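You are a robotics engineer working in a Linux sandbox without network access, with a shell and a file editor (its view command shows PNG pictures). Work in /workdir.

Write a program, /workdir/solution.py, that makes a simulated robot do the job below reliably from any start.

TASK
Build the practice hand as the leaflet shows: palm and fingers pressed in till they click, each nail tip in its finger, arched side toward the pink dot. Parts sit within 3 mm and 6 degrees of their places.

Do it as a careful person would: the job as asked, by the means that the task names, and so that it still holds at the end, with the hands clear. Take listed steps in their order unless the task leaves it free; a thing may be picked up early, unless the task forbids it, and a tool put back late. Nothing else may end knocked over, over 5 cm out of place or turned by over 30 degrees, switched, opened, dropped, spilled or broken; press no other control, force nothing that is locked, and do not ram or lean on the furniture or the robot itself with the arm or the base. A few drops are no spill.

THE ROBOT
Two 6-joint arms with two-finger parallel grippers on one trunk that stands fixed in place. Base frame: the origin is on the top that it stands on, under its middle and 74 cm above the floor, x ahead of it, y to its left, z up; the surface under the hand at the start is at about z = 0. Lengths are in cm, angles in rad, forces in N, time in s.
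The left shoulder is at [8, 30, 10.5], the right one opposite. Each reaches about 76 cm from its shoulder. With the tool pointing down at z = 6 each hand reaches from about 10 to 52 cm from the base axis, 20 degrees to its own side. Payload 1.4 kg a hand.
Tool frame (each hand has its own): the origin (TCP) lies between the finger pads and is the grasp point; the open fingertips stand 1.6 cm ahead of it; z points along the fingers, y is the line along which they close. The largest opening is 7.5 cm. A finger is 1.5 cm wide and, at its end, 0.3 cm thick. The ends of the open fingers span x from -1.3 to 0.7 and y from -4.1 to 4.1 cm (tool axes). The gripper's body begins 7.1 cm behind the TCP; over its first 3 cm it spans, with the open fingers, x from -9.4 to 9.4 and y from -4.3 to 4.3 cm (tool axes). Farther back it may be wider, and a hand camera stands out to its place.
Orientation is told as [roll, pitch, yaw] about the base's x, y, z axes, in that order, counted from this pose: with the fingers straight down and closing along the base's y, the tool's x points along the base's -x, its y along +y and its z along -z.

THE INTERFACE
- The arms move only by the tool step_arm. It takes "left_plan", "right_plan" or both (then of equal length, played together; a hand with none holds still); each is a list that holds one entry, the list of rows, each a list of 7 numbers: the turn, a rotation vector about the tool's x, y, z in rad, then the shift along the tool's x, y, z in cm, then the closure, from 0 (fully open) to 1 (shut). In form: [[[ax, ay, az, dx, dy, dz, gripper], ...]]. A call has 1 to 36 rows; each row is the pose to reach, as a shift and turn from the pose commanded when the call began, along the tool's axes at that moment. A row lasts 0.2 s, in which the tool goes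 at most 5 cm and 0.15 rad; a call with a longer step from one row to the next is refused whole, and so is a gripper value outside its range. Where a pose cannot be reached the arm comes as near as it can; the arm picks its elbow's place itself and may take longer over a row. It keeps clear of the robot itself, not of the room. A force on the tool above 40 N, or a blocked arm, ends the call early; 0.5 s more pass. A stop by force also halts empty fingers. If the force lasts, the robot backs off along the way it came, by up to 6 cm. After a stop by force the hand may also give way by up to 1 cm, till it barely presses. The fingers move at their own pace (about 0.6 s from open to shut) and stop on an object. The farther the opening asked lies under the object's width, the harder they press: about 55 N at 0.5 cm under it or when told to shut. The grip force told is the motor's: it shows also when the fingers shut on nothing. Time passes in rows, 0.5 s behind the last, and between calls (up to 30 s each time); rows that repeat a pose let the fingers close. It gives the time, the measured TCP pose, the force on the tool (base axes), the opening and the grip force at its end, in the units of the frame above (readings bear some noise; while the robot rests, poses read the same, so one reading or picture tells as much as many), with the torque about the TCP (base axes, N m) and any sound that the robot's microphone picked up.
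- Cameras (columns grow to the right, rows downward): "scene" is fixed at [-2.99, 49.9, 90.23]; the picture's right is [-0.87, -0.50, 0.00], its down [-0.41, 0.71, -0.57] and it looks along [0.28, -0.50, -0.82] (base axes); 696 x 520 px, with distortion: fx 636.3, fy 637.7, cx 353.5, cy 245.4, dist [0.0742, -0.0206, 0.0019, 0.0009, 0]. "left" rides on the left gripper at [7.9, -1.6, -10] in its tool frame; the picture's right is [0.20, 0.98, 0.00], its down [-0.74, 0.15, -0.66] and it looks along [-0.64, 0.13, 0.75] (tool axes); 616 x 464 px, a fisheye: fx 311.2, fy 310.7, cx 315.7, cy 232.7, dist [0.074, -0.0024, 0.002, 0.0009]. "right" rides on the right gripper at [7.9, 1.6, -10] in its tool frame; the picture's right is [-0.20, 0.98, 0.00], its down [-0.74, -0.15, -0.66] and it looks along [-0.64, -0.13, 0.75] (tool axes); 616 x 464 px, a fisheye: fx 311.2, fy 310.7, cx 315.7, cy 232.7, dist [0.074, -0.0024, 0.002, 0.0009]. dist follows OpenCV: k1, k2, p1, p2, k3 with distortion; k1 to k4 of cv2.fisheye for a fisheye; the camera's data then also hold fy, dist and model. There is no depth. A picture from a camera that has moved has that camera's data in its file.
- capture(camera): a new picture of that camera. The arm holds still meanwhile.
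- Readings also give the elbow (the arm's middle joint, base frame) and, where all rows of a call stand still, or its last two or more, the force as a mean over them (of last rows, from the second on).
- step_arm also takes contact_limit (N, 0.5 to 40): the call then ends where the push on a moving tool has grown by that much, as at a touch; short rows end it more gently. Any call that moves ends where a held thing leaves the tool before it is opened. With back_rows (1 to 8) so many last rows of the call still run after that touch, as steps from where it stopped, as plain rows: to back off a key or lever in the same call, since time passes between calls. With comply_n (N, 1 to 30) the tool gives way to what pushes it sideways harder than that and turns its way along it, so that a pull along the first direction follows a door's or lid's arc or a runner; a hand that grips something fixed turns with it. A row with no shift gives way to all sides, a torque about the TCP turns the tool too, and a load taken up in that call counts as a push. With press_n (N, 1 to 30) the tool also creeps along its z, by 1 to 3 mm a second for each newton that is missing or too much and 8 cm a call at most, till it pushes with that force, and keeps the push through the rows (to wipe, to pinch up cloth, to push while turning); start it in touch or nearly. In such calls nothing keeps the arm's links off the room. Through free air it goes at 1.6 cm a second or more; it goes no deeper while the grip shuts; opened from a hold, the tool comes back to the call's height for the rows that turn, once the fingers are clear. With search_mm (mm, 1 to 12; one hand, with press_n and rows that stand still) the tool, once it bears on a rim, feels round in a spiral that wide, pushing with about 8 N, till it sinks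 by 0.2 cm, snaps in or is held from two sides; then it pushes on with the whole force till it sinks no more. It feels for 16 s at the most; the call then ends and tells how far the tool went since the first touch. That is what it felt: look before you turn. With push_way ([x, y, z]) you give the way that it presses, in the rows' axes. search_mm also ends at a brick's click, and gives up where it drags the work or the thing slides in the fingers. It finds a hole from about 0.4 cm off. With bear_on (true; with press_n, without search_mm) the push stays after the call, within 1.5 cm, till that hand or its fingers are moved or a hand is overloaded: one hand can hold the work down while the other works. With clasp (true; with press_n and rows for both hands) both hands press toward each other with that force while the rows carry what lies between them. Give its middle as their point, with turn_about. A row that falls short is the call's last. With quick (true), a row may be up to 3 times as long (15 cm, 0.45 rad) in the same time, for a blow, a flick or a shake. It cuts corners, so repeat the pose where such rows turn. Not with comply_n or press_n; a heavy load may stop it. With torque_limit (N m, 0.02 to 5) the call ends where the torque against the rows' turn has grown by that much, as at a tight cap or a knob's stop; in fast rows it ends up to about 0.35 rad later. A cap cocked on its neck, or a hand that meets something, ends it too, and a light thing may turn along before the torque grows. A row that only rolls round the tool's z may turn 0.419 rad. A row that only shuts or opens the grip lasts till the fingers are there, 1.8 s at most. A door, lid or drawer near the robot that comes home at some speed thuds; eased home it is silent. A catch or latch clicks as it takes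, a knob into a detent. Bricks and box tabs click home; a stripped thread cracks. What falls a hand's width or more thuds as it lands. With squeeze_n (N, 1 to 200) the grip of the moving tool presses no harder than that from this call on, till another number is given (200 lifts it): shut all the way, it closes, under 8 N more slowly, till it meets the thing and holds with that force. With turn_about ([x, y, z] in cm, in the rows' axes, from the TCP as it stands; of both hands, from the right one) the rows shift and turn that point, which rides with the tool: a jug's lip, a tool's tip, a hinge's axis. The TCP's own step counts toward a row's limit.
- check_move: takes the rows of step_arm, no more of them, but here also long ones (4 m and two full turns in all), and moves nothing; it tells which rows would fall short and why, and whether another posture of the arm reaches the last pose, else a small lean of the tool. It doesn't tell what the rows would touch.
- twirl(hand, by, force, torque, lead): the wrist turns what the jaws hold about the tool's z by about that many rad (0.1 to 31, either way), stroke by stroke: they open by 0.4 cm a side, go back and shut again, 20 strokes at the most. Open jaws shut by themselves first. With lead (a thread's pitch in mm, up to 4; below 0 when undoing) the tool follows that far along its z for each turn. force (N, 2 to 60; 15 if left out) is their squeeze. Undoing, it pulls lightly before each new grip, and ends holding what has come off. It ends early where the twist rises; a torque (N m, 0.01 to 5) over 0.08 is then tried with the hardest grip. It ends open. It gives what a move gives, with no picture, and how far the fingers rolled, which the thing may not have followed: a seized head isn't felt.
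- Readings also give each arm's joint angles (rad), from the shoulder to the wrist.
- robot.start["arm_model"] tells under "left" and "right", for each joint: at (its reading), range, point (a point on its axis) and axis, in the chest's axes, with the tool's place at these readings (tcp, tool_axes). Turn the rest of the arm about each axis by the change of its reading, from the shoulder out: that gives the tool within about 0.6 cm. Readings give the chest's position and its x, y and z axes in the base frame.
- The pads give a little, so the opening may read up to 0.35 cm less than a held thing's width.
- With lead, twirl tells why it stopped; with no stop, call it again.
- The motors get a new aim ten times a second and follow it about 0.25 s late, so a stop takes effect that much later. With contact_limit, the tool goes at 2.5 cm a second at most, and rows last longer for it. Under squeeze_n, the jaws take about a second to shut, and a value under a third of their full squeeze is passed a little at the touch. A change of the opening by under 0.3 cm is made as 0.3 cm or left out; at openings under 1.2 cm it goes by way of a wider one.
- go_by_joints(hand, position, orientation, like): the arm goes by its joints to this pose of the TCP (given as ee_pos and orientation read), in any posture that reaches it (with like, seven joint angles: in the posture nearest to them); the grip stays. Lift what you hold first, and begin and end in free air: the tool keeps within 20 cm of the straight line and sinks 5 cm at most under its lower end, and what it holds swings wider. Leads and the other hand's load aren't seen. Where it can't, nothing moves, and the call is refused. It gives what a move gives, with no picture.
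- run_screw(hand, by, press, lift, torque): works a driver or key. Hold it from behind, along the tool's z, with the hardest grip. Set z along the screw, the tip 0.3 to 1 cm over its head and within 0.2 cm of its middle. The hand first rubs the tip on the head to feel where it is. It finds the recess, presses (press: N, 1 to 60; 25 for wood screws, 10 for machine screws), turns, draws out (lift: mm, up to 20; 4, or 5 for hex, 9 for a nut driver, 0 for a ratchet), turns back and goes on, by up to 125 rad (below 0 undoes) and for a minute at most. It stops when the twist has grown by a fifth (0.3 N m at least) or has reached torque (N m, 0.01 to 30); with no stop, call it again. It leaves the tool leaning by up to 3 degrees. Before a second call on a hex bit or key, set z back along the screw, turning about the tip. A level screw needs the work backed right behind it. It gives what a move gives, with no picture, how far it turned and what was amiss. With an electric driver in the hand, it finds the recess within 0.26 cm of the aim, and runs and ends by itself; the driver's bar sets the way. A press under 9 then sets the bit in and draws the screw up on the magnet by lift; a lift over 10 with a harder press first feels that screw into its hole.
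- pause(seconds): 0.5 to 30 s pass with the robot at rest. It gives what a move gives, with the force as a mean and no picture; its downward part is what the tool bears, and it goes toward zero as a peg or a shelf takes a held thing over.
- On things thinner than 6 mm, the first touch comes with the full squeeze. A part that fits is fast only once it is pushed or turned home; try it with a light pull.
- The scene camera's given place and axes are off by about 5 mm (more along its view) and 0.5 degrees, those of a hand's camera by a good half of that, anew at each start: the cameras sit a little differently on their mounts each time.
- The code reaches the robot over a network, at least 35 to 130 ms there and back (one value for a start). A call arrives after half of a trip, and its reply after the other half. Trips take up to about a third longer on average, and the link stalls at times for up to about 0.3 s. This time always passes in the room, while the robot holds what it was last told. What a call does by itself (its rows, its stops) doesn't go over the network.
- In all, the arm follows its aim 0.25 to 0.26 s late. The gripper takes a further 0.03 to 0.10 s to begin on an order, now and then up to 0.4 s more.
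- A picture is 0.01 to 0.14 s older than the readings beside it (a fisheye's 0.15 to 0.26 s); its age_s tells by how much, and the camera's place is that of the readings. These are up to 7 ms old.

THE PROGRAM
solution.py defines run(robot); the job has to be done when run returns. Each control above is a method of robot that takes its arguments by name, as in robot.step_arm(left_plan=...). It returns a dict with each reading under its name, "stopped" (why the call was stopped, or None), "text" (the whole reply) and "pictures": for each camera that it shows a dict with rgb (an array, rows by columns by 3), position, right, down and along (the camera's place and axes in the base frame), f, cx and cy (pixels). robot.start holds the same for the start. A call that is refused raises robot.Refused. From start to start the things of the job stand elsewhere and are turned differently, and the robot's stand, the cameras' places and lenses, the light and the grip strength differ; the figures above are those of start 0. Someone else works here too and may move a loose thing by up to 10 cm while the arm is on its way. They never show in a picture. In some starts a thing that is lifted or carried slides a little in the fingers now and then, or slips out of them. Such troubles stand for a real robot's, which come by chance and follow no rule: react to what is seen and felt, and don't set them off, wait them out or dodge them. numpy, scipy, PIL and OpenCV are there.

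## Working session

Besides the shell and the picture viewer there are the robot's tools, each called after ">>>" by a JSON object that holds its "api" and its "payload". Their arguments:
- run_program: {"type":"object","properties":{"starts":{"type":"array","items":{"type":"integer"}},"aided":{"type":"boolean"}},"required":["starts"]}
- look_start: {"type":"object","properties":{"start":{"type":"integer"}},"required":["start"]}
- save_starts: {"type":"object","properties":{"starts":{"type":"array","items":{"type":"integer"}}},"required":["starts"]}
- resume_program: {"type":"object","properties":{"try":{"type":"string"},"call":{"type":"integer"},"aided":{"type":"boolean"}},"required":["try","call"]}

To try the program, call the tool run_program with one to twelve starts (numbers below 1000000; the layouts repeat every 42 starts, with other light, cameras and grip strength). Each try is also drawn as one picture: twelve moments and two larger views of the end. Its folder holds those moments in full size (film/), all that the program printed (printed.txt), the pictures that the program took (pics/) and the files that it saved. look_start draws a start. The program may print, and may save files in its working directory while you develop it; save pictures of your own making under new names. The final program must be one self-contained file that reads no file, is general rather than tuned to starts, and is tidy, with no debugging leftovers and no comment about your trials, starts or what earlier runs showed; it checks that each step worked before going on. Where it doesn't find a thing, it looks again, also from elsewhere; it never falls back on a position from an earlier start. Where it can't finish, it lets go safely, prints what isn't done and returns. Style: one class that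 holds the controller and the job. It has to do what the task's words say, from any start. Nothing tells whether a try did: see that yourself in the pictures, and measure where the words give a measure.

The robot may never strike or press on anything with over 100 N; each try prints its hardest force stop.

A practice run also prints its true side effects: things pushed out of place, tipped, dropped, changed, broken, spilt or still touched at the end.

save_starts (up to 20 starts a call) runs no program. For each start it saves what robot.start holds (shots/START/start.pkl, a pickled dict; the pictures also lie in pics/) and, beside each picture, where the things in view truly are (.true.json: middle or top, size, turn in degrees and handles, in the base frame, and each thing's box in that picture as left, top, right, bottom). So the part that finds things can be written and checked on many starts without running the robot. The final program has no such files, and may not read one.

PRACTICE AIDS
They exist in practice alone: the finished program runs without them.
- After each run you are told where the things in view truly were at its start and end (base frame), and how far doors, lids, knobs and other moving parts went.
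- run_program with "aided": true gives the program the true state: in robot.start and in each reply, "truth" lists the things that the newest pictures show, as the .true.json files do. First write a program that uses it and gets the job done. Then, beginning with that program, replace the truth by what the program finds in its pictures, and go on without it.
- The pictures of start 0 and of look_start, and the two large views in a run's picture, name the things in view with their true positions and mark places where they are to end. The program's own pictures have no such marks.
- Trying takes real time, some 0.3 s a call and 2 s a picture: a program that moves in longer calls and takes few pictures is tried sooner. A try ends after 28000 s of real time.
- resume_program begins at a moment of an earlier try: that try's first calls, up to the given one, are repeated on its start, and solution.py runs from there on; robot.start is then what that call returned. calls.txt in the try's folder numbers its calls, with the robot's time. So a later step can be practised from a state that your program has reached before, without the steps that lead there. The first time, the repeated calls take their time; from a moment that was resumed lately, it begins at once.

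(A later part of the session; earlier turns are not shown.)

```bash
cd /workdir/dev; cat p10_geometry.py p20_shapes.py p25_parts.py
```

```text
from types import SimpleNamespace

import cv2
import numpy as np
from scipy.spatial.transform import Rotation

# ---------------------------------------------------------------- geometry
# Lengths are in cm. Poses are 4 x 4 matrices; most helpers take stacks of them.


def turn(axis, angle):
    """Rotation about the x, y or z axis (0, 1 or 2)."""
    angle = np.asarray(angle, float)
    i, j = (axis + 1) % 3, (axis + 2) % 3
    R = np.zeros(angle.shape + (3, 3))
    R[..., axis, axis] = 1
    R[..., i, i] = R[..., j, j] = np.cos(angle)
    R[..., j, i] = np.sin(angle)
    R[..., i, j] = -np.sin(angle)
    return R


def rx(angle):
    return turn(0, angle)


def ry(angle):
    return turn(1, angle)


def rz(angle):
    return turn(2, angle)


def rexp(vector):
    return Rotation.from_rotvec(vector).as_matrix()


def rlog(R):
    return Rotation.from_matrix(R).as_rotvec()


def pose(R=None, p=(0, 0, 0)):
    R = np.eye(3) if R is None else np.asarray(R)
    p = np.asarray(p, float)
    T = np.zeros(np.broadcast_shapes(R.shape[:-2], p.shape[:-1]) + (4, 4))
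    T[..., :3, :3], T[..., :3, 3], T[..., 3, 3] = R, p, 1
    return T


def shift(x, y, z):
    return pose(None, (x, y, z))


def inv(T):
    R = np.swapaxes(T[..., :3, :3], -1, -2)
    return pose(R, -(R @ T[..., :3, 3:])[..., 0])


def app(T, points):
    """Points (one, or rows of them) carried by a pose or by a stack of poses."""
    points = np.asarray(points, float)
    if points.ndim == 1:
        return T[..., :3, :3] @ points + T[..., :3, 3]
    return points @ np.swapaxes(T[..., :3, :3], -1, -2) + T[..., None, :3, 3]


def twist(T):
    return np.concatenate([T[..., :3, 3], rlog(T[..., :3, :3])], -1)


def nudge(x):
    return pose(rexp(x[..., 3:]), x[..., :3])


def adjoint(T):
    """Carries a small motion (shift, turn) from the frame T into its parent frame."""
    R = T[:3, :3]
    return np.block([[R, np.cross(T[:3, 3], R.T).T], [np.zeros((3, 3)), R]])


def norm(v):
    return np.linalg.norm(v, axis=-1)


def unit(v):
    v = np.asarray(v, float)
    return v / (norm(v)[..., None] + 1e-12)


def wrap(angle):
    return (angle + np.pi) % (2 * np.pi) - np.pi


def grid(*axes):
    """Every combination of the given values, as one flat array for each axis."""
    return [a.ravel() for a in np.meshgrid(*axes, indexing="ij")]


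# ---------------------------------------------------------------- the arms
# Joints here: base yaw, shoulder, elbow, wrist pitch, wrist yaw, wrist roll.

SIDE = {"left": 1, "right": -1}
OTHER = {"left": "right", "right": "left"}
LOW = np.array([-2.5, -1.53, 0.55, -1.53, -1.53, -2.05])
HIGH = np.array([2.5, 2.05, 3.05, 1.53, 1.53, 2.05])
STIFFNESS = np.array([80.0, 80, 80, 10, 10, 10])  # N m / rad
FLANGE = np.array([[0.0, 0, 1], [0, 1, 0], [-1, 0, 0]])
DOWN = np.diag([-1.0, 1, -1])
WRIST_TO_TCP = np.array([4.4, 0, 16.63])
FULL_OPENING = 7.5


def shoulder(hand):
    return np.array([6, 30 * SIDE[hand], 10.5])


def chain(hand, q):
    """The tool's pose, and a point and the axis of each joint."""
    q = np.moveaxis(np.asarray(q, float), -1, 0)
    R1 = rz(q[0])
    base = shoulder(hand) + 0 * R1[..., 0]
    upper = base + 2 * R1[..., 0]
    elbow = upper + 26.4 * (R1 @ ry(q[1]))[..., 2]
    pitch = elbow + R1 @ ry(q[1] + q[2] - np.pi / 2) @ [24.5, 0, 6]
    R4 = R1 @ ry(q[1] + q[2] + q[3] - np.pi / 2)
    wrist = pitch + 7.4 * R4[..., 0]
    R = R4 @ rz(q[4]) @ rx(q[5]) @ FLANGE
    points = np.stack([base, upper, elbow, pitch, wrist, wrist], -2)
    axes = np.stack([R1[..., 2], R1[..., 1], R1[..., 1], R1[..., 1], R4[..., 2], R[..., 2]], -2)
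    return pose(R, wrist + R @ WRIST_TO_TCP), points, axes


def fk(hand, q):
    return chain(hand, q)[0]


def jacobian(hand, q, point):
    """Speed of a point on the tool and the tool's spin, for each joint (6 x 6)."""
    _, points, axes = chain(hand, q)
    return np.vstack([np.cross(axes, point - points).T, axes.T])


def ik(hand, T):
    """Joint angles for a tool pose; out of reach, the elbow lies beyond its range."""
    R = T[..., :3, :3]
    w = np.moveaxis(T[..., :3, 3] - R @ WRIST_TO_TCP - shoulder(hand), -1, 0)
    yaw = np.arctan2(w[1], w[0])
    M = rz(-yaw) @ R @ FLANGE.T
    slope = np.arctan2(-M[..., 2, 0], M[..., 0, 0])
    x, z = np.hypot(w[0], w[1]) - 2 - 7.4 * np.cos(slope), w[2] + 7.4 * np.sin(slope)
    fore = np.hypot(24.5, 6)
    c = (x * x + z * z - 26.4 ** 2 - fore ** 2) / (2 * 26.4 * fore)
    bend = np.arccos(np.clip(c, -1, 1))
    q2 = np.arctan2(x, z) - np.arctan2(fore * np.sin(bend), 26.4 + fore * np.cos(bend))
    q3 = bend + np.arctan2(6, 24.5)
    return np.stack([yaw, q2, q3, wrap(slope + np.pi / 2 - q2 - q3),
                     np.arcsin(np.clip(M[..., 1, 0], -1, 1)), np.arctan2(-M[..., 1, 2], M[..., 1, 1])], -1)


def margin(q):
    """How far the joints stay from their ends (rad)."""
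    return np.minimum(q - LOW, HIGH - q).min(-1)


def weight_torque(hand, q):
    """Rough torque of the arm's own weight on each joint (N m)."""
    T, p, axes = chain(hand, q)
    z = T[..., :3, 2]
    links = [((p[..., 1, :] + p[..., 2, :]) / 2, 1.3), ((p[..., 2, :] + p[..., 3, :]) / 2, 0.9),
             (p[..., 4, :], 0.45), (p[..., 4, :] + 3 * z, 0.35), (p[..., 4, :] + 9 * z, 0.6)]
    torque = 0
    for last, (centre, mass) in enumerate(links, 1):
        moment = np.cross(centre[..., None, :] - p, [0, 0, -0.0981 * mass])
        torque = torque + (moment * axes).sum(-1) * (np.arange(6) <= last)
    return torque


def nominal_mount(hand):
    """A hand camera's pose in its tool frame."""
    s = SIDE[hand]
    axes = [[0.2034 * s, 0.9791, 0], [-0.738, 0.1533 * s, -0.6572], [-0.6435, 0.1337 * s, 0.7537]]
    return pose(rexp(rlog(np.transpose(axes))), [7.9, -1.62 * s, -10])


# ---------------------------------------------------------------- cameras


def camera_pose(pic):
    return pose(rexp(rlog(np.transpose([pic["right"], pic["down"], pic["along"]]))), pic["position"])


def project(pic, points):
    """Pixels of points that are given in the camera's frame."""
    d, (x, y, z) = pic["dist"], np.moveaxis(np.asarray(points, float), -1, 0)
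    if pic["model"] == "fisheye":
        r = np.hypot(x, y) + 1e-9
        t = np.arctan2(r, z)
        s = t * t
        k = t * (1 + s * (d[0] + s * (d[1] + s * (d[2] + s * d[3])))) / r
        u, v = x * k, y * k
    else:
        a, b = x / np.maximum(z, 0.1), y / np.maximum(z, 0.1)
        s = np.minimum(a * a + b * b, 2)
        k = 1 + s * (d[0] + s * (d[1] + s * d[4]))
        u = a * k + 2 * d[2] * a * b + d[3] * (s + 2 * a * a)
        v = b * k + 2 * d[3] * a * b + d[2] * (s + 2 * b * b)
    return np.stack([u * pic["f"] + pic["cx"], v * pic["fy"] + pic["cy"]], -1)


def rays(pic, pixels):
    """Unit rays through pixels, in the camera's frame."""
    d, (u, v) = pic["dist"], np.moveaxis(np.asarray(pixels, float), -1, 0)
    a, b = (u - pic["cx"]) / pic["f"], (v - pic["cy"]) / pic["fy"]
    if pic["model"] == "fisheye":
        t = r = np.hypot(a, b) + 1e-12
        for _ in range(8):
            s = t * t
            t = r / (1 + s * (d[0] + s * (d[1] + s * (d[2] + s * d[3]))))
        return np.stack([a / r * np.sin(t), b / r * np.sin(t), np.cos(t)], -1)
    x, y = a, b
    for _ in range(6):
        s = x * x + y * y
        k = 1 + s * (d[0] + s * (d[1] + s * d[4]))
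        x, y = ((a - 2 * d[2] * x * y - d[3] * (s + 2 * x * x)) / k,
                (b - 2 * d[3] * x * y - d[2] * (s + 2 * y * y)) / k)
    return unit(np.stack([x, y, np.ones_like(x)], -1))


def in_picture(pic, pixels, border=4):
    height, width = pic["rgb"].shape[:2]
    inside = (pixels > border).all(-1) & (pixels < [width - 1 - border, height - 1 - border]).all(-1)
    if pic["model"] == "fisheye":
        inside &= norm(pixels - [pic["cx"], pic["cy"]]) < 1.15 * pic["f"] - border
    return inside



# ---------------------------------------------------------------- surfaces
# Tones are log colour ratios (red to green, yellow to blue), with grey at zero.

(GREY, TABLE, SKIN, WOOD, GOLD, PINK, RED, PURPLE, YELLOW, TEAL, BLUE), UNSEEN = range(11), -1
TONES = np.array([[0, 0], [-0.13, 0.01], [0.29, 0.31], [0.22, 0.45], [0.27, 0.85], [0.9, 0.1],
                  [1.1, 0.6], [0.35, -0.45], [0.1, 1.0], [-0.6, -0.3], [-0.3, -0.65]])


def surface(corners, faces, tone, crease=0.7):
    """Triangles with their normals and edges; an edge is sharp where it bends by over `crease`."""
    corners, faces = np.asarray(corners, float), np.asarray(faces)
    a, b, c = np.moveaxis(corners[faces], 1, 0)
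    normals = unit(np.cross(b - a, c - a))
    edges = np.sort(np.stack([faces, np.roll(faces, -1, 1)], -1).reshape(-1, 2), 1)
    keys = edges @ [len(corners), 1]
    first = np.unique(keys, return_index=True)[1]
    last = len(keys) - 1 - np.unique(keys[::-1], return_index=True)[1]
    sharp = (first == last) | ((normals[first // 3] * normals[last // 3]).sum(1) < np.cos(crease))
    return SimpleNamespace(corners=corners, faces=faces, normals=normals, edges=edges[first],
                           sides=np.c_[first, last] // 3, sharp=sharp, tones=np.full(len(first), tone))


def loft(rings, tone, crease=0.7):
    """A closed skin over a row of rings."""
    rings = np.asarray(rings, float)
    m, n = rings.shape[:2]
    k, l = np.arange(n), (np.arange(n) + 1) % n
    i, j = ((np.arange(m - 1)[:, None] * n + x).ravel() for x in (k, l))
    cap, top = np.full(n, m * n), (m - 1) * n
    faces = np.vstack([np.c_[i, j, j + n], np.c_[i, j + n, i + n], np.c_[cap, l, k], np.c_[cap + 1, k + top, l + top]])
    corners = np.vstack([rings.reshape(-1, 3), rings[0].mean(0), rings[-1].mean(0)])
    return surface(corners, faces if np.linalg.det(corners[faces]).sum() > 0 else faces[:, ::-1], tone, crease)


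def patch(ring, tone, up=True):
    """A mark or the mouth of a hole, seen from one side only."""
    k = np.arange(len(ring))
    faces = np.c_[np.full(len(k), len(k)), k, np.roll(k, -1)]
    return surface(np.vstack([ring, np.mean(ring, 0)]), faces if up else faces[:, ::-1], tone)


def oval(a, b, z, x=0.0, y=0.0, count=32, power=2.0):
    t = np.arange(count) * 2 * np.pi / count
    r = (abs(np.cos(t)) ** power + abs(np.sin(t)) ** power) ** (-1 / power)
    return np.c_[x + a * r * np.cos(t), y + b * r * np.sin(t), np.full(count, float(z))]


def rect(a, b, z, x=0.0, y=0.0):
    return np.array([[x + a, y + b, z], [x - a, y + b, z], [x - a, y - b, z], [x + a, y - b, z]], float)


def join(*meshes):
    corners = np.cumsum([0] + [len(m.corners) for m in meshes])
    faces = np.cumsum([0] + [len(m.faces) for m in meshes])
    starts = {"faces": corners, "edges": corners, "sides": faces}
    return SimpleNamespace(**{
        key: np.concatenate([vars(m)[key] + starts[key][k] if key in starts else vars(m)[key]
                             for k, m in enumerate(meshes)]) for key in vars(meshes[0])})


def moved(mesh, T):
    return SimpleNamespace(**dict(vars(mesh), corners=app(T, mesh.corners), normals=mesh.normals @ T[:3, :3].T))


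def jaw_mesh(side):
    levels = ((1.463, -0.586, -0.015, 0.269), (-1.194, -2.93, 0.103, 0.75), (-5.0, -6.284, 0.273, 2.344),
              (-7.0, -8.3, 0.35, 2.8))
    mesh = loft([[[0.69, side * inner, z], [0.69, side * outer, z], [x, side * (inner + 0.3), z], [x, side * inner, z]]
                 for z, x, inner, outer in levels], GREY, np.pi)
    mesh.tones[mesh.corners[mesh.edges, 2].min(1) < -5.01] = UNSEEN
    return mesh


JAWS = {side: jaw_mesh(side) for side in (-1, 1)}
GRIPPER_BODY = loft([rect(5, 5.5, -6.1, -4), rect(5, 5.5, -12, -4)], UNSEEN)


def gripper_mesh(opening):
    return join(*[moved(JAWS[side], shift(0, side * opening / 2, 0)) for side in JAWS], GRIPPER_BODY)


def stand_mesh():
    disc = loft([oval(6.2, 6.2, 0, count=64), oval(6.2, 6.2, 1.2, count=64), oval(6.05, 6.05, 1.35, count=64)], GREY, np.pi)
    post = loft([rect(0.8, 0.5, 1.2), rect(0.8, 0.5, 7.3), rect(0.6, 0.3, 7.5)], GREY, np.pi)
    return join(disc, post, patch(oval(0.82, 0.82, 1.37, 0, -4.42), PINK))


def kind(mesh, prisms):
    return SimpleNamespace(mesh=mesh, prisms=prisms, balls=filled(prisms))
```

```bash
cd /workdir/dev; cat p30_vision.py p40_space.py
```

```text
# ---------------------------------------------------------------- fitting shapes to pictures

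OPPONENT = np.array([[0.3, 0.5, 0.2], [1.6, -1.6, 0], [0.5, 0.5, -1.0]], np.float32)


def chroma(rgb):
    r, g, b = np.moveaxis(np.log(np.maximum(rgb, 0) + 4), -1, 0)
    return np.stack([r - g, (r + g) / 2 - b], -1)


def likeness(rgb, tones):
    """How well colours go with tones, from 0 to 1; lenient, for light and shade."""
    want = TONES[tones]
    return 1 / (1 + (norm(chroma(rgb) - want) / (0.13 + 0.35 * norm(want))) ** 4)


def sample(image, pixels):
    xy = np.asarray(pixels, np.float32)
    return cv2.remap(image, xy[..., 0], xy[..., 1], cv2.INTER_CUBIC, borderMode=cv2.BORDER_REPLICATE)


def subset(points, keep):
    return SimpleNamespace(**{key: value[keep] for key, value in vars(points).items()})


def outline(pic, mesh, T, gap):
    """Points, `gap` pixels apart, on the outline and the creases of a mesh at T in the camera's frame."""
    corners = app(T, mesh.corners)
    front = (((mesh.normals @ T[:3, :3].T) * corners[mesh.faces[:, 0]]).sum(1) < 0)[mesh.sides]
    rim = front[:, 0] != front[:, 1]
    edge = np.flatnonzero((rim | (mesh.sharp & front[:, 0])) & (mesh.tones != UNSEEN))
    ends = corners[mesh.edges[edge]]
    lengths = norm(np.diff(project(pic, ends), axis=1))[:, 0] * (ends[..., 2].min(1) > 1)
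    marks = np.r_[0, np.cumsum(lengths)]
    gap = max(gap, marks[-1] / 450)
    at = np.arange(gap / 2, marks[-1], gap)
    k = np.searchsorted(marks, at) - 1
    share, edge, a, b = ((at - marks[k]) / lengths[k])[:, None], edge[k], ends[k, 0], ends[k, 1]
    point = a + (b - a) * share
    pixel = project(pic, point)
    normal = unit(project(pic, point + 0.01 * unit(b - a)) - pixel)[:, ::-1] * [1, -1]
    face = corners[mesh.faces[np.where(front[edge, 0], *mesh.sides[edge].T)]].mean(1)
    normal *= -np.sign(((project(pic, point + 0.01 * unit(face - point)) - pixel) * normal).sum(1))[:, None]
    points = SimpleNamespace(point=point, local=app(inv(T), point), pixel=pixel, normal=normal, edge=edge,
                             share=share, tone=mesh.tones[edge], rim=rim[edge])
    return subset(points, in_picture(pic, pixel))


def depth(directions, mesh, T):
    """The distance along unit rays to a mesh; infinite where they miss it."""
    corners, result = app(T, mesh.corners), np.full(len(directions), np.inf)
    middle = (corners.max(0) + corners.min(0)) / 2
    beyond = middle @ middle - norm(corners - middle).max() ** 2
    near = np.flatnonzero(directions @ middle > np.sqrt(beyond)) if beyond > 0 else np.arange(len(directions))
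    if len(near):
        normals, faces = mesh.normals @ T[:3, :3].T, corners[mesh.faces]
        offsets = (normals * faces[:, 0]).sum(1)
        normals, faces, offsets = normals[offsets < 0], faces[offsets < 0], offsets[offsets < 0]
        walls, d = np.cross(faces, np.roll(faces, -1, 1)).astype(np.float32), directions[near].astype(np.float32)
        i, j = np.nonzero((d @ walls[:, 0].T <= 0) & (d @ walls[:, 1].T <= 0) & (d @ walls[:, 2].T <= 0))
        np.minimum.at(result, near[i], offsets[j] / np.minimum((d[i] * normals[j]).sum(1), -1e-9))
    return result


def behind_balls(points, balls):
    """Which points are hidden from the origin; both may come in stacks."""
    along = unit(points) @ np.swapaxes(balls[..., :3], -1, -2)
    clear = (norm(balls[..., :3]) ** 2 - balls[..., 3] ** 2)[..., None, :]
    return ((along > 0) & (along < norm(points)[..., None]) & (along ** 2 > clear)).any(-1)


def seen_outline(item, gap=3.0):
    """The outline of an item, without what other things hide or nearly hide."""
    pic = item.pic
    points = outline(pic, item.mesh, item.T, gap)
    if len(points.point):
        points = subset(points, depth(unit(points.point), item.mesh, item.T) > norm(points.point) - 0.1)
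        points = subset(points, ~behind_balls(points.point, pic["balls"]))
    beside = rays(pic, np.vstack([points.pixel + side * points.normal for side in (-2.5, 2.5)]))
    nearest = np.full(len(beside), np.inf)
    for other in pic["items"]:
        if other is not item:
            nearest = np.minimum(nearest, depth(beside, other.mesh, other.T))
    return subset(points, nearest.reshape(2, -1).min(0) > norm(points.point) - 0.3)


def edge_worth(points, inner, outer, contrast, plain):
    """How much steps of colour look like the edges that are expected at these points."""
    tone, rim = points.tone[:, None], points.rim[:, None]
    inside, outside = likeness(inner, tone), likeness(outer, tone)
    fits = np.where(rim, inside * (1 - 0.6 * outside * (tone != GREY)), np.maximum(inside, outside))
    return contrast ** 2 / (contrast ** 2 + plain ** 2) * (0.1 + 0.9 * fits)


def find_edges(pic, points, reach):
    """Adds to each point the four best steps of colour across its line: offsets in pixels, and worth."""
    steps = np.arange(-reach - 2, reach + 2.01, 0.5)
    line = points.pixel[:, None] + steps[:, None] * points.normal[:, None]
    along = (points.normal[:, ::-1] * [-1, 1])[:, None]
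    profile = sum(sample(pic["soft"], line + k * along) for k in (-1, 0, 1)) / 3
    colours, at = profile @ OPPONENT.T, (steps[3:] + steps[:-3])[1:-1] / 2
    rise = norm(colours[:, 3:] - colours[:, :-3])
    contrast = (rise / ((colours[:, 3:, 0] + colours[:, :-3, 0]) / 2 + 25))[:, 1:-1]
    contrast *= (rise[:, 1:-1] > rise[:, :-2]) & (rise[:, 1:-1] >= rise[:, 2:])
    i, k = np.arange(len(rise))[:, None], np.argsort(-contrast * np.exp(-0.5 * (at / reach) ** 2), axis=1)[:, :4]
    a, b, c = rise[i, k], rise[i, k + 1], rise[i, k + 2]
    points.offsets = at[k] + 0.25 * np.clip((a - c) / np.minimum(a - 2 * b + c, -1e-6), -2, 2)
    worth = edge_worth(points, profile[i, np.maximum(k - 2, 0)], profile[i, np.minimum(k + 7, len(steps) - 1)],
                       contrast[i, k], 0.05)
    points.worth = worth * np.sqrt(contrast[i, k] / (contrast[i, k].max(1, keepdims=True) + 1e-6))


def pixel_rates(pic, T, local):
    """Where points of a body appear, and how fast they move there with a small motion of the body."""
    point = app(T, local)
    pixel = project(pic, point)
    rates = np.stack([project(pic, point + 1e-3 * axis) - pixel for axis in T[:3, :3].T], -1) * 1e3
    return pixel, np.concatenate([rates, np.cross(local[:, None], rates)], -1)


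def misfit(item, sigma):
    """For each point: how far off its edge lies, how sure that is, and the rates for the item's motion."""
    points = item.points
    pixel, rates = pixel_rates(item.pic, item.T, points.local)
    offsets = points.offsets - ((pixel - points.pixel) * points.normal).sum(1)[:, None]
    odds = points.worth * np.exp(-0.5 * (offsets / sigma) ** 2)
    total = odds.sum(1)
    return ((odds ** 2 * offsets).sum(1) / ((odds ** 2).sum(1) + 1e-12), total / (total + 0.15),
            np.einsum("ni,nij->nj", points.normal, rates))


def best_shift(item, points, spread):
    """The shift in the picture, within a 2 x 2 covariance, that lays an outline best on edges."""
    reach = min(3 * np.sqrt(np.linalg.eigvalsh(spread)[1]), 60)
    step = max(1.5, reach / 16)
    shifts = np.stack(grid(*[np.arange(-(reach // step), reach // step + 1) * step] * 2), -1)
    far = ((shifts @ np.linalg.inv(spread)) * shifts).sum(1)
    shifts, far = shifts[far < 10], far[far < 10]
    points = subset(points, slice(None, None, 1 + len(points.point) // 100))
    inner, outer = (sample(item.pic["soft"], (points.pixel + side * points.normal)[:, None] + shifts)
                    for side in (-0.5 - step, 0.5 + step))
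    contrast = norm((inner - outer) @ OPPONENT.T) / ((inner + outer) @ OPPONENT[0] / 2 + 25)
    return shifts[np.argmax(edge_worth(points, inner, outer, contrast, 0.12).mean(0) - 0.008 * far)]


def fit_items(items, expected, spread):
    """Moves items onto the edges in their pictures.

    Their motions (six numbers each) are known beforehand as a mean and a covariance. Gives the
    fitted motions and the weight that the pictures lend them; each item gets a score from 0 to 1.
    """
    starts, motions, size = [item.T for item in items], np.zeros(len(expected)), len(expected)
    slots = [slice(k, k + 6) for k in range(0, size, 6)]

    def carry():
        for item, start, slot in zip(items, starts, slots):
            item.T = start @ nudge(motions[slot])

    unsure, reach = spread.copy(), 2.0
    for item, slot in zip(items, slots):
        points = seen_outline(item, 4.0)
        if len(points.point) < 12:
            continue
        rates = pixel_rates(item.pic, item.T, points.local)[1]
        mean = rates.mean(0)
        blur = mean @ unsure[slot, slot] @ mean.T + 0.5 * np.eye(2)
        if np.trace(blur) > 2.5 ** 2:
            gain = unsure[:, slot] @ mean.T @ np.linalg.inv(blur + np.eye(2))
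            motions += gain @ best_shift(item, points, blur)
            unsure -= gain @ mean @ unsure[slot]
            carry()
        reach = max(reach, 2.5 * np.sqrt(np.einsum("nij,jk,nik->", rates, unsure[slot, slot], rates) / len(rates)))
    for reach in [r for r in (12, 6) if r < 1.7 * reach] + [3, 2]:
        for item in items:
            item.points = seen_outline(item, 4.0 if reach > 2 else 2.5)
            if len(item.points.point):
                find_edges(item.pic, item.points, reach)
        for sigma in np.geomspace(reach / 2, max(reach / 6, 0.6), 4):
            weight, pull = np.zeros((size, size)), np.zeros(size)
            for item, slot in zip(items, slots):
                if len(item.points.point):
                    off, sure, rates = misfit(item, sigma)
                    rates = np.c_[rates, item.points.rim]
                    weighted = rates.T * sure / (1.5 * sigma) ** 2
                    H, b = weighted @ rates, weighted @ off
                    swell = H[:6, 6] / (H[6, 6] + 1 / 0.25 ** 2)
                    weight[slot, slot], pull[slot] = H[:6, :6] - np.outer(swell, H[6, :6]), b[:6] - swell * b[6]
            motions = expected + spread @ np.linalg.solve(np.eye(size) + weight @ spread,
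                                                          pull + weight @ (motions - expected))
            carry()
    for item in items:
        item.count = len(item.points.point)
        item.score = misfit(item, 0.8)[1].mean() if item.count else 0.0
    return motions, weight

# ---------------------------------------------------------------- free space
# The robot and what it holds are balls (rows of x, y, z, radius); the room is prisms.


def prism(half, centre=(0, 0, 0), radius=0.0, R=None):
    """A box whose upright edges are rounded."""
    return SimpleNamespace(T=pose(R, centre), half=np.array(half, float), radius=radius)


def placed(prisms, T):
    return [SimpleNamespace(T=T @ s.T, half=s.half, radius=s.radius) for s in prisms]


def distance(solid, points):
    p = abs((points - solid.T[:3, 3]) @ solid.T[:3, :3]) - solid.half
    x, y, z = p[..., 0] + solid.radius, p[..., 1] + solid.radius, p[..., 2]
    flat = np.hypot(np.maximum(x, 0), np.maximum(y, 0)) + np.minimum(np.maximum(x, y), 0) - solid.radius
    return np.hypot(np.maximum(flat, 0), np.maximum(z, 0)) + np.minimum(np.maximum(flat, z), 0)


def filled(prisms):
    """Balls that roughly fill the given prisms."""
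    balls = []
    for s in prisms:
        r = s.half.min()
        axes = [np.linspace(r - h, h - r, 1 + int(np.ceil(1.5 * (h - r) / max(r, 0.4)))) for h in s.half]
        points = app(s.T, np.stack(grid(*axes), -1))
        balls.append(np.c_[points, np.maximum(-distance(s, points), 0.1)])
    return np.vstack(balls)


def carried(T, balls):
    points = app(T, balls[:, :3])
    return np.concatenate([points, np.broadcast_to(balls[:, 3:], points.shape[:-1] + (1,))], -1)


def jaw_balls(opening):
    balls = []
    for z, low, inner, outer, count in ((1.3, -0.7, 0, 0.3, 3), (0.5, -1.45, 0, 0.45, 3),
                                        (-0.4, -2.2, 0.05, 0.6, 4), (-1.4, -3.1, 0.1, 0.85, 4),
                                        (-2.8, -4.3, 0.2, 1.4, 4), (-4.4, -5.8, 0.25, 2.1, 4),
                                        (-6.4, -8.8, 0.3, 2.8, 4)):
        r = (outer - inner) / 2
        balls += [[x, side * (opening / 2 + inner + r), z, r]
                  for x in np.linspace(low + r, 0.7 - r, count) for side in (-1, 1)]
    return np.array(balls)


def gripper_balls(hand, opening):
    body = [[x, y, -8.7, 2.4] for x in (-7, -4.3, -1.4) for y in (-3, 0, 3)]
    motor = [[-4.4, 0, -12.5, 3.6], [-4.4, 0, -16.6, 3.8]]
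    camera = [[x, -0.2 * x * SIDE[hand], z, r] for x, z, r in ((1, -14, 1.5), (4.5, -12.7, 1.5), (8.2, -10.9, 2))]
    return np.vstack([jaw_balls(opening), body, motor, camera])


def link_balls(hand, q):
    _, p, axes = chain(hand, q)
    upper, elbow, pitch, wrist = (p[..., k, :] for k in (1, 2, 3, 4))
    along = unit(pitch - elbow)
    crook = elbow + 1.4 * along + 5.8 * np.cross(along, axes[..., 2, :])
    centres = ([upper + (elbow - upper) * t for t in (0, 0.2, 0.4, 0.6, 0.8, 1)]
               + [crook + (pitch - crook) * t for t in (0.05, 0.25, 0.45, 0.65, 0.83, 1)]
               + [wrist + 5.5 * axes[..., 4, :], (pitch + wrist) / 2 + 4 * axes[..., 4, :]])
    radii = [5.5, 4.5, 4, 4, 4.5, 5.2, 4.5, 4, 3.6, 3.6, 3.8, 4.2, 4, 3.2]
    centres = np.stack(centres, -2)
    return np.concatenate([centres, np.broadcast_to(np.c_[radii], centres.shape[:-1] + (1,))], -1)


def gap_to_prisms(balls, prisms, far=6.0):
    """The least gap for each set of balls, told exactly where it is under `far`."""
    flat = balls.reshape(-1, 4)
    gaps = np.full(len(flat), far)
    low = flat[:, 2] - flat[:, 3]
    for s in prisms:
        extent = abs(s.T[:3, :3]) @ s.half + far
        k = np.flatnonzero(low < s.T[2, 3] + extent[2])
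        k = k[(abs(flat[k, :2] - s.T[:2, 3]) - flat[k, 3:] < extent[:2]).all(1)]
        gaps[k] = np.minimum(gaps[k], distance(s, flat[k, :3]) - flat[k, 3])
    return gaps.reshape(balls.shape[:-1]).min(-1)


def gap_to_balls(balls, others, far=6.0):
    flat = balls.reshape(-1, 4)
    gaps = np.full(len(flat), far)
    for ball in others:
        k = np.flatnonzero(abs(flat[:, 1] - ball[1]) - flat[:, 3] < ball[3] + far)
        gaps[k] = np.minimum(gaps[k], norm(flat[k, :3] - ball[:3]) - flat[k, 3] - ball[3])
    return gaps.reshape(balls.shape[:-1]).min(-1)


def gap_to_table(balls):
    return (balls[..., 2] - balls[..., 3]).min(-1)


FIXTURES = [prism((5.5, 5.5, 4.5), (0, 0, 4.5), 5.5),
            prism((2.5, 2.5, 50), (-15, 0, 53), 2.5, ry(-0.31)),
            prism((4, 10.5, 0.3), (6, 30, 0.3)), prism((4, 10.5, 0.3), (6, -30, 0.3)),
            prism((100, 10, 100), (40, -63, 50)), prism((10, 100, 100), (88, 0, 50))]


def between(a, b, step=0.05):
    """Joint angles along the straight way from a to b, without a."""
    count = max(int(np.ceil(abs(b - a).max() / step)), 1)
    return a + (b - a) * np.arange(1, count + 1)[:, None] / count


def find_route(start, goal, room, rests, rng, wanted=3.0):
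    """Corners of a way through joint space; room(q) tells the gap that postures leave."""
    ends = np.array([start, goal])
    at_ends = np.minimum(room(ends), wanted) - 0.25

    def free(a, b):
        q = between(a, b, 0.04)
        need = np.minimum(at_ends + 6 * abs(q[:, None] - ends).max(-1), wanted).min(-1)
        return (room(q[::4]) >= need[::4]).all() and (room(q) >= need).all()

    if free(start, goal):
        return [goal]
    weights = np.array([1, 1, 1, 0.5, 0.5, 0.3])
    trees = [[(start, [])], [(goal, [])]]
    for spread in (0.0, 0.2, 0.35, 0.5, 0.7, 1.0):
        seeds = np.vstack([rests, ends, ends.mean(0)])
        vias = np.array(rests) if spread == 0 else (
            seeds[rng.integers(len(seeds), size=150)] + rng.normal(0, spread, (150, 6)) * [0.6, 0.6, 0.6, 1, 1, 1])
        vias = np.clip(vias, LOW + 0.05, HIGH - 0.05)
        vias = vias[room(vias) >= wanted]
        for via in vias[np.argsort(norm((vias[:, None] - ends) * weights).sum(1))][:16]:
            ways = []
            for tree in trees:
                near = sorted(tree[1:], key=lambda knot: norm((knot[0] - via) * weights))[:2]
                way = next((path + [via] for q, path in tree[:1] + near if free(q, via)), None)
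                if way:
                    tree.append((via, way))
                    ways.append(way)
            if len(ways) == 2:
                return ways[0] + ways[1][-2::-1] + [goal]
    return None
```

```bash
cd /workdir/dev; cat p50_control.py p55_look.py
```

```text
# ---------------------------------------------------------------- the robot and its job

# What an arm's readings leave out, joint by joint: a fixed offset, give under torque, slack and a
# rest that changes with posture; then the shift and turn of its base. Means and deviations.
ARM_ERROR = np.array([[0] * 6, [1, 1, 0.5, 3, 5, 1], [-2.2, 0, 0, -0.2, 0, -1], [0] * 6, [0] * 6]) / 1000
ARM_DOUBT = np.array([[20, 25, 30, 35, 35, 35], [0.5, 0.5, 0.5, 1.5, 2, 1], [0.8] * 6, [1.5, 1.5, 1.5, 3, 3, 3],
                      [800, 800, 800, 15, 15, 15]]) / 1000
FRICTION_LAG = np.array([5, 13, 12, 9, 11, 9]) / 1000
PICTURE_DOUBT = np.array([0.012] * 3 + [0.002] * 3)


class HandBuilder:
    """Drives both arms, keeps an estimate of where everything is, and builds the practice hand."""

    def __init__(self, robot):
        self.robot, self.rng = robot, np.random.default_rng(0)
        self.spread = np.zeros((0, 0))  # covariance of all that is estimated
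        self.arms, self.things, self.cameras = {}, {}, {}
        for hand in SIDE:
            arm = SimpleNamespace(name=hand, error=ARM_ERROR.copy(), slot=self.new_slot(ARM_DOUBT.ravel()),
                                  q=None, aim=None, closure=0.0, opening=FULL_OPENING, held=None, synced=False,
                                  lag=np.array([-FRICTION_LAG, FRICTION_LAG]), lead=np.zeros(6))
            self.arms[hand] = arm
            self.cameras[hand] = self.new_body(hand, None, arm, nominal_mount(hand), [0.25] * 3 + [0.004] * 3)
        self.cameras["scene"] = self.new_body("scene", None, None, camera_pose(robot.start["pictures"]["scene"]),
                                              [0.5, 0.5, 1.0] + [0.01] * 3)
        self.gains = {name: np.ones(3) for name in self.cameras}
        self.read(robot.start)

    # ------------------------------------------------------------ the estimate

    def new_slot(self, doubt):
        size = len(self.spread)
        self.spread = np.pad(self.spread, (0, len(doubt)))
        self.spread[size:, size:] = np.diag(np.square(doubt))
        return slice(size, size + len(doubt))

    def new_body(self, name, kind, parent=None, T=None, doubt=(0,) * 6):
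        """Something with a pose T on its parent (a body, an arm or the table); None while it isn't found."""
        return SimpleNamespace(name=name, kind=kind, parent=parent, T=T, slot=self.new_slot(doubt))

    def put(self, body, parent, T, doubt):
        """Sets a body anew; its doubt is six deviations or a covariance, in its own frame."""
        body.parent, body.T = parent, T
        self.spread[body.slot] = self.spread[:, body.slot] = 0
        self.loosen(body, doubt)

    def loosen(self, body, doubt):
        self.spread[body.slot, body.slot] += doubt if np.ndim(doubt) == 2 else np.diag(np.square(doubt))

    def is_arm(self, body):
        return any(body is arm for arm in self.arms.values())

    def other(self, arm):
        return self.arms[OTHER[arm.name]]

    @staticmethod
    def error_terms(arm, q, lag):
        ones = np.ones_like(q)
        return np.stack([ones, weight_torque(arm.name, q) - STIFFNESS * lag, ones * np.tanh(lag / 0.004), ones], -2)

    def true_joints(self, arm, q, lag=0.0):
        return q + (self.error_terms(arm, q, lag) * arm.error[:4]).sum(-2)

    @staticmethod
    def base_error(arm):
        base = shift(*shoulder(arm.name))
        return base @ nudge(arm.error[4]) @ inv(base)

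    def tool_pose(self, arm, q, lag=0.0):
        return self.base_error(arm) @ fk(arm.name, self.true_joints(arm, q, lag))

    def joints_for(self, arm, T, lag=0.0):
        """The joint readings at which the tool truly stands at T."""
        q = ik(arm.name, inv(self.base_error(arm)) @ T)
        return q - (self.error_terms(arm, q - arm.error[0], lag) * arm.error[:4]).sum(-2)

    def where(self, body):
        if body is None:
            return np.eye(4)
        if self.is_arm(body):
            return self.tool_pose(body, body.q, body.aim - body.q)
        return self.where(body.parent) @ body.T

    def sway(self, body):
        """How a body moves in the base frame with each estimated number."""
        if body is None:
            return np.zeros((6, len(self.spread)))
        if self.is_arm(body):
            rates, lag = self.sway(None), body.aim - body.q
            joints = jacobian(body.name, self.true_joints(body, body.q, lag), np.zeros(3))
            rates[:, body.slot] = np.hstack([joints * term for term in self.error_terms(body, body.q, lag)]
                                            + [adjoint(shift(*shoulder(body.name)))])
            return rates
        rates = self.sway(body.parent)
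        rates[:, body.slot] += adjoint(self.where(body))
        return rates

    def relative_sway(self, body, reference):
        return adjoint(inv(self.where(body))) @ (self.sway(body) - self.sway(reference))

    def correct(self, change):
        for arm in self.arms.values():
            arm.error = arm.error + change[arm.slot].reshape(5, 6)
        for body in [*self.cameras.values(), *self.things.values()]:
            if body.T is not None:
                body.T = body.T @ nudge(change[body.slot])

    def found(self):
        return [thing for thing in self.things.values() if self.is_found(thing)]

    def is_found(self, body):
        return body is None or self.is_arm(body) or (body.T is not None and self.is_found(body.parent))

    # ------------------------------------------------------------ seeing

    def capture(self, name):
        return self.develop(name, self.robot.capture(camera=name)["pictures"][name])

    def develop(self, name, pic):
        soft = cv2.GaussianBlur(pic["rgb"].astype(np.float32), (0, 0), 0.6)
        return dict(pic, name=name, soft=soft * self.gains[name].astype(np.float32))

    def stage(self, pic):
        """Lists in a picture all that is expected in it, in the camera's frame."""
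        into = inv(self.where(self.cameras[pic["name"]]))
        shapes = [(arm, gripper_mesh(arm.opening)) for arm in self.arms.values()]
        shapes += [(thing, thing.kind.mesh) for thing in self.found()]
        pic["items"] = [SimpleNamespace(body=body, mesh=mesh, T=into @ self.where(body), pic=pic)
                        for body, mesh in shapes]
        balls = [self.arm_balls(arm, arm.q)[len(jaw_balls(0)):] for arm in self.arms.values() if arm.name != pic["name"]]
        pic["balls"] = carried(into, np.vstack(balls + [filled(FIXTURES[:2])]))
        return pic["items"]

    def match(self, pics, bodies, moved_by=None):
        """Fits bodies to pictures that were taken as the robot now stands; the estimate stays as it is."""
        items = [item for pic in pics for item in self.stage(pic) if any(item.body is body for body in bodies)
                 and in_picture(pic, project(pic, app(item.T, item.mesh.corners[::3]))).any()]
        fit = SimpleNamespace(items=items, change=np.zeros(len(self.spread)), gained=0.0, strain=0.0)
        if items:
            A = np.vstack([self.relative_sway(item.body, self.cameras[item.pic["name"]]) for item in items])
            shared = self.spread @ A.T
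            spread = A @ shared + np.diag(np.tile(PICTURE_DOUBT ** 2, len(items)))
            expected = np.zeros(len(A)) if moved_by is None else -A @ moved_by
            motions, weight = fit_items(items, expected, spread)
            pull = np.linalg.solve(spread, motions - expected)
            fit.change, fit.strain = shared @ pull - (0 if moved_by is None else moved_by), pull @ (motions - expected)
            fit.gained = shared @ np.linalg.solve(np.eye(len(A)) + weight @ spread, weight) @ shared.T
        return fit

    def accept(self, fit):
        self.correct(fit.change)
        self.spread = self.spread - fit.gained
        self.spread = (self.spread + self.spread.T) / 2

    # ------------------------------------------------------------ free space

    def arm_balls(self, arm, q, opening=None):
        gripper = gripper_balls(arm.name, arm.opening if opening is None else opening)
        q, base = self.true_joints(arm, q), self.base_error(arm)
        links = link_balls(arm.name, q)
        links[..., :3] = links[..., :3] @ base[:3, :3].T + base[:3, 3]
        return np.concatenate([carried(base @ fk(arm.name, q), gripper), links], -2)

    def rides_on(self, body, carrier):
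        return body is carrier or (body is not None and not self.is_arm(body) and self.rides_on(body.parent, carrier))

    def obstacles(self, arm, ignore=()):
        things = [t for t in self.found() if not self.rides_on(t, arm) and not any(t is i for i in ignore)]
        return FIXTURES + [s for thing in things for s in placed(thing.kind.prisms, self.where(thing))]

    def room(self, arm, q, ignore=(), opening=None, partner=None):
        """The gap that postures leave to the table, the things, the other arm and the arm's own upper part."""
        other, balls = self.other(arm), self.arm_balls(arm, q, opening)
        balls, upper = np.delete(balls, np.s_[-14:-10], -2), balls[..., -14:-10, :]
        if arm.held is not None:
            load = carried(self.tool_pose(arm, q) @ arm.held.T, arm.held.kind.balls)
            balls = np.concatenate([load, balls], -2)
        hand = balls[..., :-10:2, None, :]
        own = (norm(hand[..., :3] - upper[..., None, :, :3]) - hand[..., 3] - upper[..., None, :, 3]).min((-1, -2))
        partner = self.arm_balls(other, other.q) if partner is None else partner
        return np.min([gap_to_table(balls), gap_to_prisms(balls, self.obstacles(arm, ignore)),
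                       gap_to_balls(balls, partner) - 0.5, own], 0)

    # ------------------------------------------------------------ moving

    def read(self, reply):
        self.reply = reply
        for hand, arm in self.arms.items():
            R = Rotation.from_euler("xyz", reply[hand + "_orientation"]).as_matrix() @ DOWN
            q, arm.opening = ik(hand, pose(R, reply[hand + "_ee_pos"])), reply[hand + "_grip_width"]
            if arm.q is not None:
                keep, rest = np.exp(-max(norm(q - arm.q) - 0.004, 0) / 0.8), np.arange(18, 24) + arm.slot.start
                arm.error[3] *= keep
                self.spread[rest] *= keep
                self.spread[:, rest] *= keep
                self.spread[rest, rest] += (1 - keep ** 2) * ARM_DOUBT[3] ** 2
            arm.q = q
            if not arm.synced:
                arm.aim, arm.lead = q, np.zeros(6)
        return reply

    def sync(self, arm):
        """Gives the arm its present pose as its aim, so that later rows count from a known pose."""
        T = fk(arm.name, arm.q)
        try:
            reply = self.robot.go_by_joints(hand=arm.name, position=T[:3, 3].tolist(),
                                            orientation=Rotation.from_matrix(T[:3, :3] @ DOWN).as_euler("xyz").tolist())
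        except self.robot.Refused:
            return
        arm.aim, arm.synced = arm.q, not reply["stopped"]
        self.read(reply)

    def play(self, aims, **options):
        """Sends rows of joint aims, by hand; tells whether all of them were played."""
        for hand in aims:
            if not self.arms[hand].synced:
                self.sync(self.arms[hand])
        aims = {hand: self.short_rows(self.arms[hand], rows) for hand, rows in aims.items()}
        count = max(len(rows) for rows in aims.values())
        for first in range(0, count, 36):
            plans = {}
            for hand, rows in aims.items():
                arm = self.arms[hand]
                rows = rows[np.minimum(np.arange(first, min(first + 36, count)), len(rows) - 1)]
                steps = twist(inv(fk(hand, arm.aim)) @ fk(hand, rows))
                plans[hand + "_plan"] = [np.c_[steps[:, 3:], steps[:, :3], np.full(len(rows), arm.closure)].tolist()]
                arm.aim = rows[-1]
            reply = self.robot.step_arm(**plans, **options)
            whole = not reply["stopped"] and not any("out of reach" in key for key in reply)
            for hand in aims:
                self.arms[hand].synced &= whole
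            self.read(reply)
            if not whole:
                return False
        return True

    @staticmethod
    def short_rows(arm, rows):
        """Splits the rows that would step too far."""
        rows = np.vstack([arm.aim, rows])
        T = fk(arm.name, rows)
        steps = twist(inv(T[:-1]) @ T[1:])
        sizes = np.maximum(norm(steps[:, :3]) / 4.9, norm(steps[:, 3:]) / 0.147)
        parts = np.where(sizes < 1, 1, np.ceil(1.3 * sizes)).astype(int)
        return np.vstack([np.linspace(a, b, n + 1)[1:] for a, b, n in zip(rows, rows[1:], parts)])

    @staticmethod
    def paced(arm, way, pace):
        """Rows along a way through joint space, easing in and out; at pace 1 they are nearly the longest allowed."""
        way = np.vstack([way[:1]] + [between(a, b, 0.02) for a, b in zip(way, way[1:])])
        T = fk(arm.name, way)
        steps = twist(inv(T[:-1]) @ T[1:])
        costs = np.max([norm(steps[:, :3]) / 4.2, norm(steps[:, 3:]) / 0.125, abs(np.diff(way, axis=0)).max(1) / 0.16], 0)
        marks = np.r_[0, np.cumsum(costs + 1e-9)]
        count = int(np.ceil(marks[-1] / pace)) + 2
        speeds = np.minimum(np.minimum(np.arange(1, count + 1), np.arange(count, 0, -1)) * 0.5, 1)
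        speeds[[0, -1]] = 0.35
        at = np.cumsum(speeds) / speeds.sum() * marks[-1]
        return np.stack([np.interp(at, marks, joint) for joint in way.T], -1)

    @staticmethod
    def led(arm, rows):
        """Aims that run ahead of the wanted joint angles by what friction holds each joint back."""
        aims, last = [], arm.q
        for q in rows:
            arm.lead = np.clip(arm.lead + 6 * (q - last), *arm.lag)
            aims.append(q + arm.lead)
            last = q
        return aims

    def follow(self, ways, pace=1.0, hold=2, learn=True):
        """Takes arms from where they are along ways through joint space."""
        aims, moving = {}, {}
        for hand, way in ways.items():
            arm = self.arms[hand]
            if not arm.synced:
                self.sync(arm)
            way = np.vstack([arm.q, way])
            arm.lead, moving[hand] = np.clip(arm.aim - arm.q, *arm.lag), way[-1] - way[-2]
            rows = self.led(arm, self.paced(arm, way, pace))
            aims[hand] = rows + rows[-1:] * hold
        whole = self.play(aims)
        for hand in ways if whole and learn else ():
            arm = self.arms[hand]
            for lag, sign in zip(arm.lag, (-1, 1)):
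                seen = sign * np.clip(sign * (arm.aim - arm.q), 0.3 * FRICTION_LAG, 2 * FRICTION_LAG)
                lag += 0.25 * (seen - lag) * (sign * moving[hand] > 0.03)
        return whole

    def rest_postures(self, arm):
        s = SIDE[arm.name]
        return np.array([[yaw * s, q2, q3, q4, 0, 0] for yaw in (0.5, 0, -0.5)
                         for q2, q3, q4 in ((-0.5, 1.6, 1.0), (0.0, 1.1, 1.2))])

    def route(self, arm, goal):
        return find_route(arm.q, goal, lambda q: self.room(arm, q), self.rest_postures(arm), self.rng)

    def travel(self, arm, goal, hold=3):
        way = self.route(arm, goal)
        return way is not None and self.follow({arm.name: way}, hold=hold)

    # ------------------------------------------------------------ looking

    def balance(self, pic):
        """Sets a camera's white from the green of the table."""
        x, y = grid(np.arange(5.0, 55), np.arange(-45.0, 55))
        pixels = project(pic, app(inv(self.where(self.cameras[pic["name"]])), np.c_[x, y, 0 * x]))
        colours = sample(cv2.blur(pic["rgb"].astype(np.float32), (5, 5)), pixels[None, in_picture(pic, pixels)])[0]
        colours = colours[colours[:, 1] > 0.6 * np.percentile(colours[:, 1], 90)]
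        redness = chroma(colours)[:, 0]
        table = np.median(colours[redness < np.percentile(redness, 10) + 0.06], 0)
        red, yellow = TONES[TABLE]
        self.gains[pic["name"]] = (124 * np.exp([red, 0, red / 2 - yellow]) - 4) / table

    def calibrate_cameras(self):
        """Finds how each hand's camera sits from its own jaws, at two openings."""
        for closure in (0.5, 0.0):
            for arm in self.arms.values():
                arm.closure = closure
            self.play({hand: [arm.aim] * 5 for hand, arm in self.arms.items()})
            for hand, arm in self.arms.items():
                pic = self.capture(hand)
                for _ in range(2):
                    self.accept(self.match([pic], [arm]))

    def share_seen(self, arm, eyes, points, hiding):
        """For camera poses, the share of the points that neither the gripper nor the given balls hide."""
        local, pic = app(inv(eyes), points), self.robot.start["pictures"][arm.name]
        seen = in_picture(pic, project(pic, local), 20) & ~behind_balls(local, carried(inv(eyes), hiding))
        for opening in (arm.opening - 0.8, arm.opening + 0.8):
            ahead = depth(unit(local).reshape(-1, 3), gripper_mesh(opening), inv(self.cameras[arm.name].T))
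            seen &= ahead.reshape(seen.shape) > norm(local)
        return seen.mean(-1)

    def viewpoints(self, arm, points, reach, dips, ignore=(), partner=None, count=4000):
        """Free postures whose camera looks at some points: joints, camera poses and the share seen."""
        heading, dip, roll, far, x, y = self.rng.uniform([-np.pi, dips[0], -np.pi, reach[0], -0.15, -0.25],
                                                         [np.pi, dips[1], np.pi, reach[1], 0.5, 0.25], (count, 6)).T
        R = rz(heading) @ ry(dip + np.pi / 2) @ rz(roll)
        eyes = pose(R @ rx(-x) @ ry(y), points.mean(0) - far[:, None] * R[:, :, 2])
        q = self.joints_for(arm, eyes @ inv(self.cameras[arm.name].T))
        k = np.flatnonzero(margin(q) > 0.08)[:400]
        k = k[self.room(arm, q[k], partner=partner) > 2.5][:150] if len(k) else k
        if not len(k):
            return q[k], eyes[k], far[k]
        other = self.other(arm)
        hiding = [carried(self.where(t), t.kind.balls) for t in self.found() if not any(t is i for i in ignore)]
        hiding = np.vstack(hiding + [self.arm_balls(other, other.q) if partner is None else partner])
        hiding = hiding[norm(hiding[:, :3] - points.mean(0)) < reach[1] + 4]
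        return q[k], eyes[k], self.share_seen(arm, eyes[k], points, hiding)

    def settle(self):
        self.read(self.robot.pause(seconds=0.6))
```

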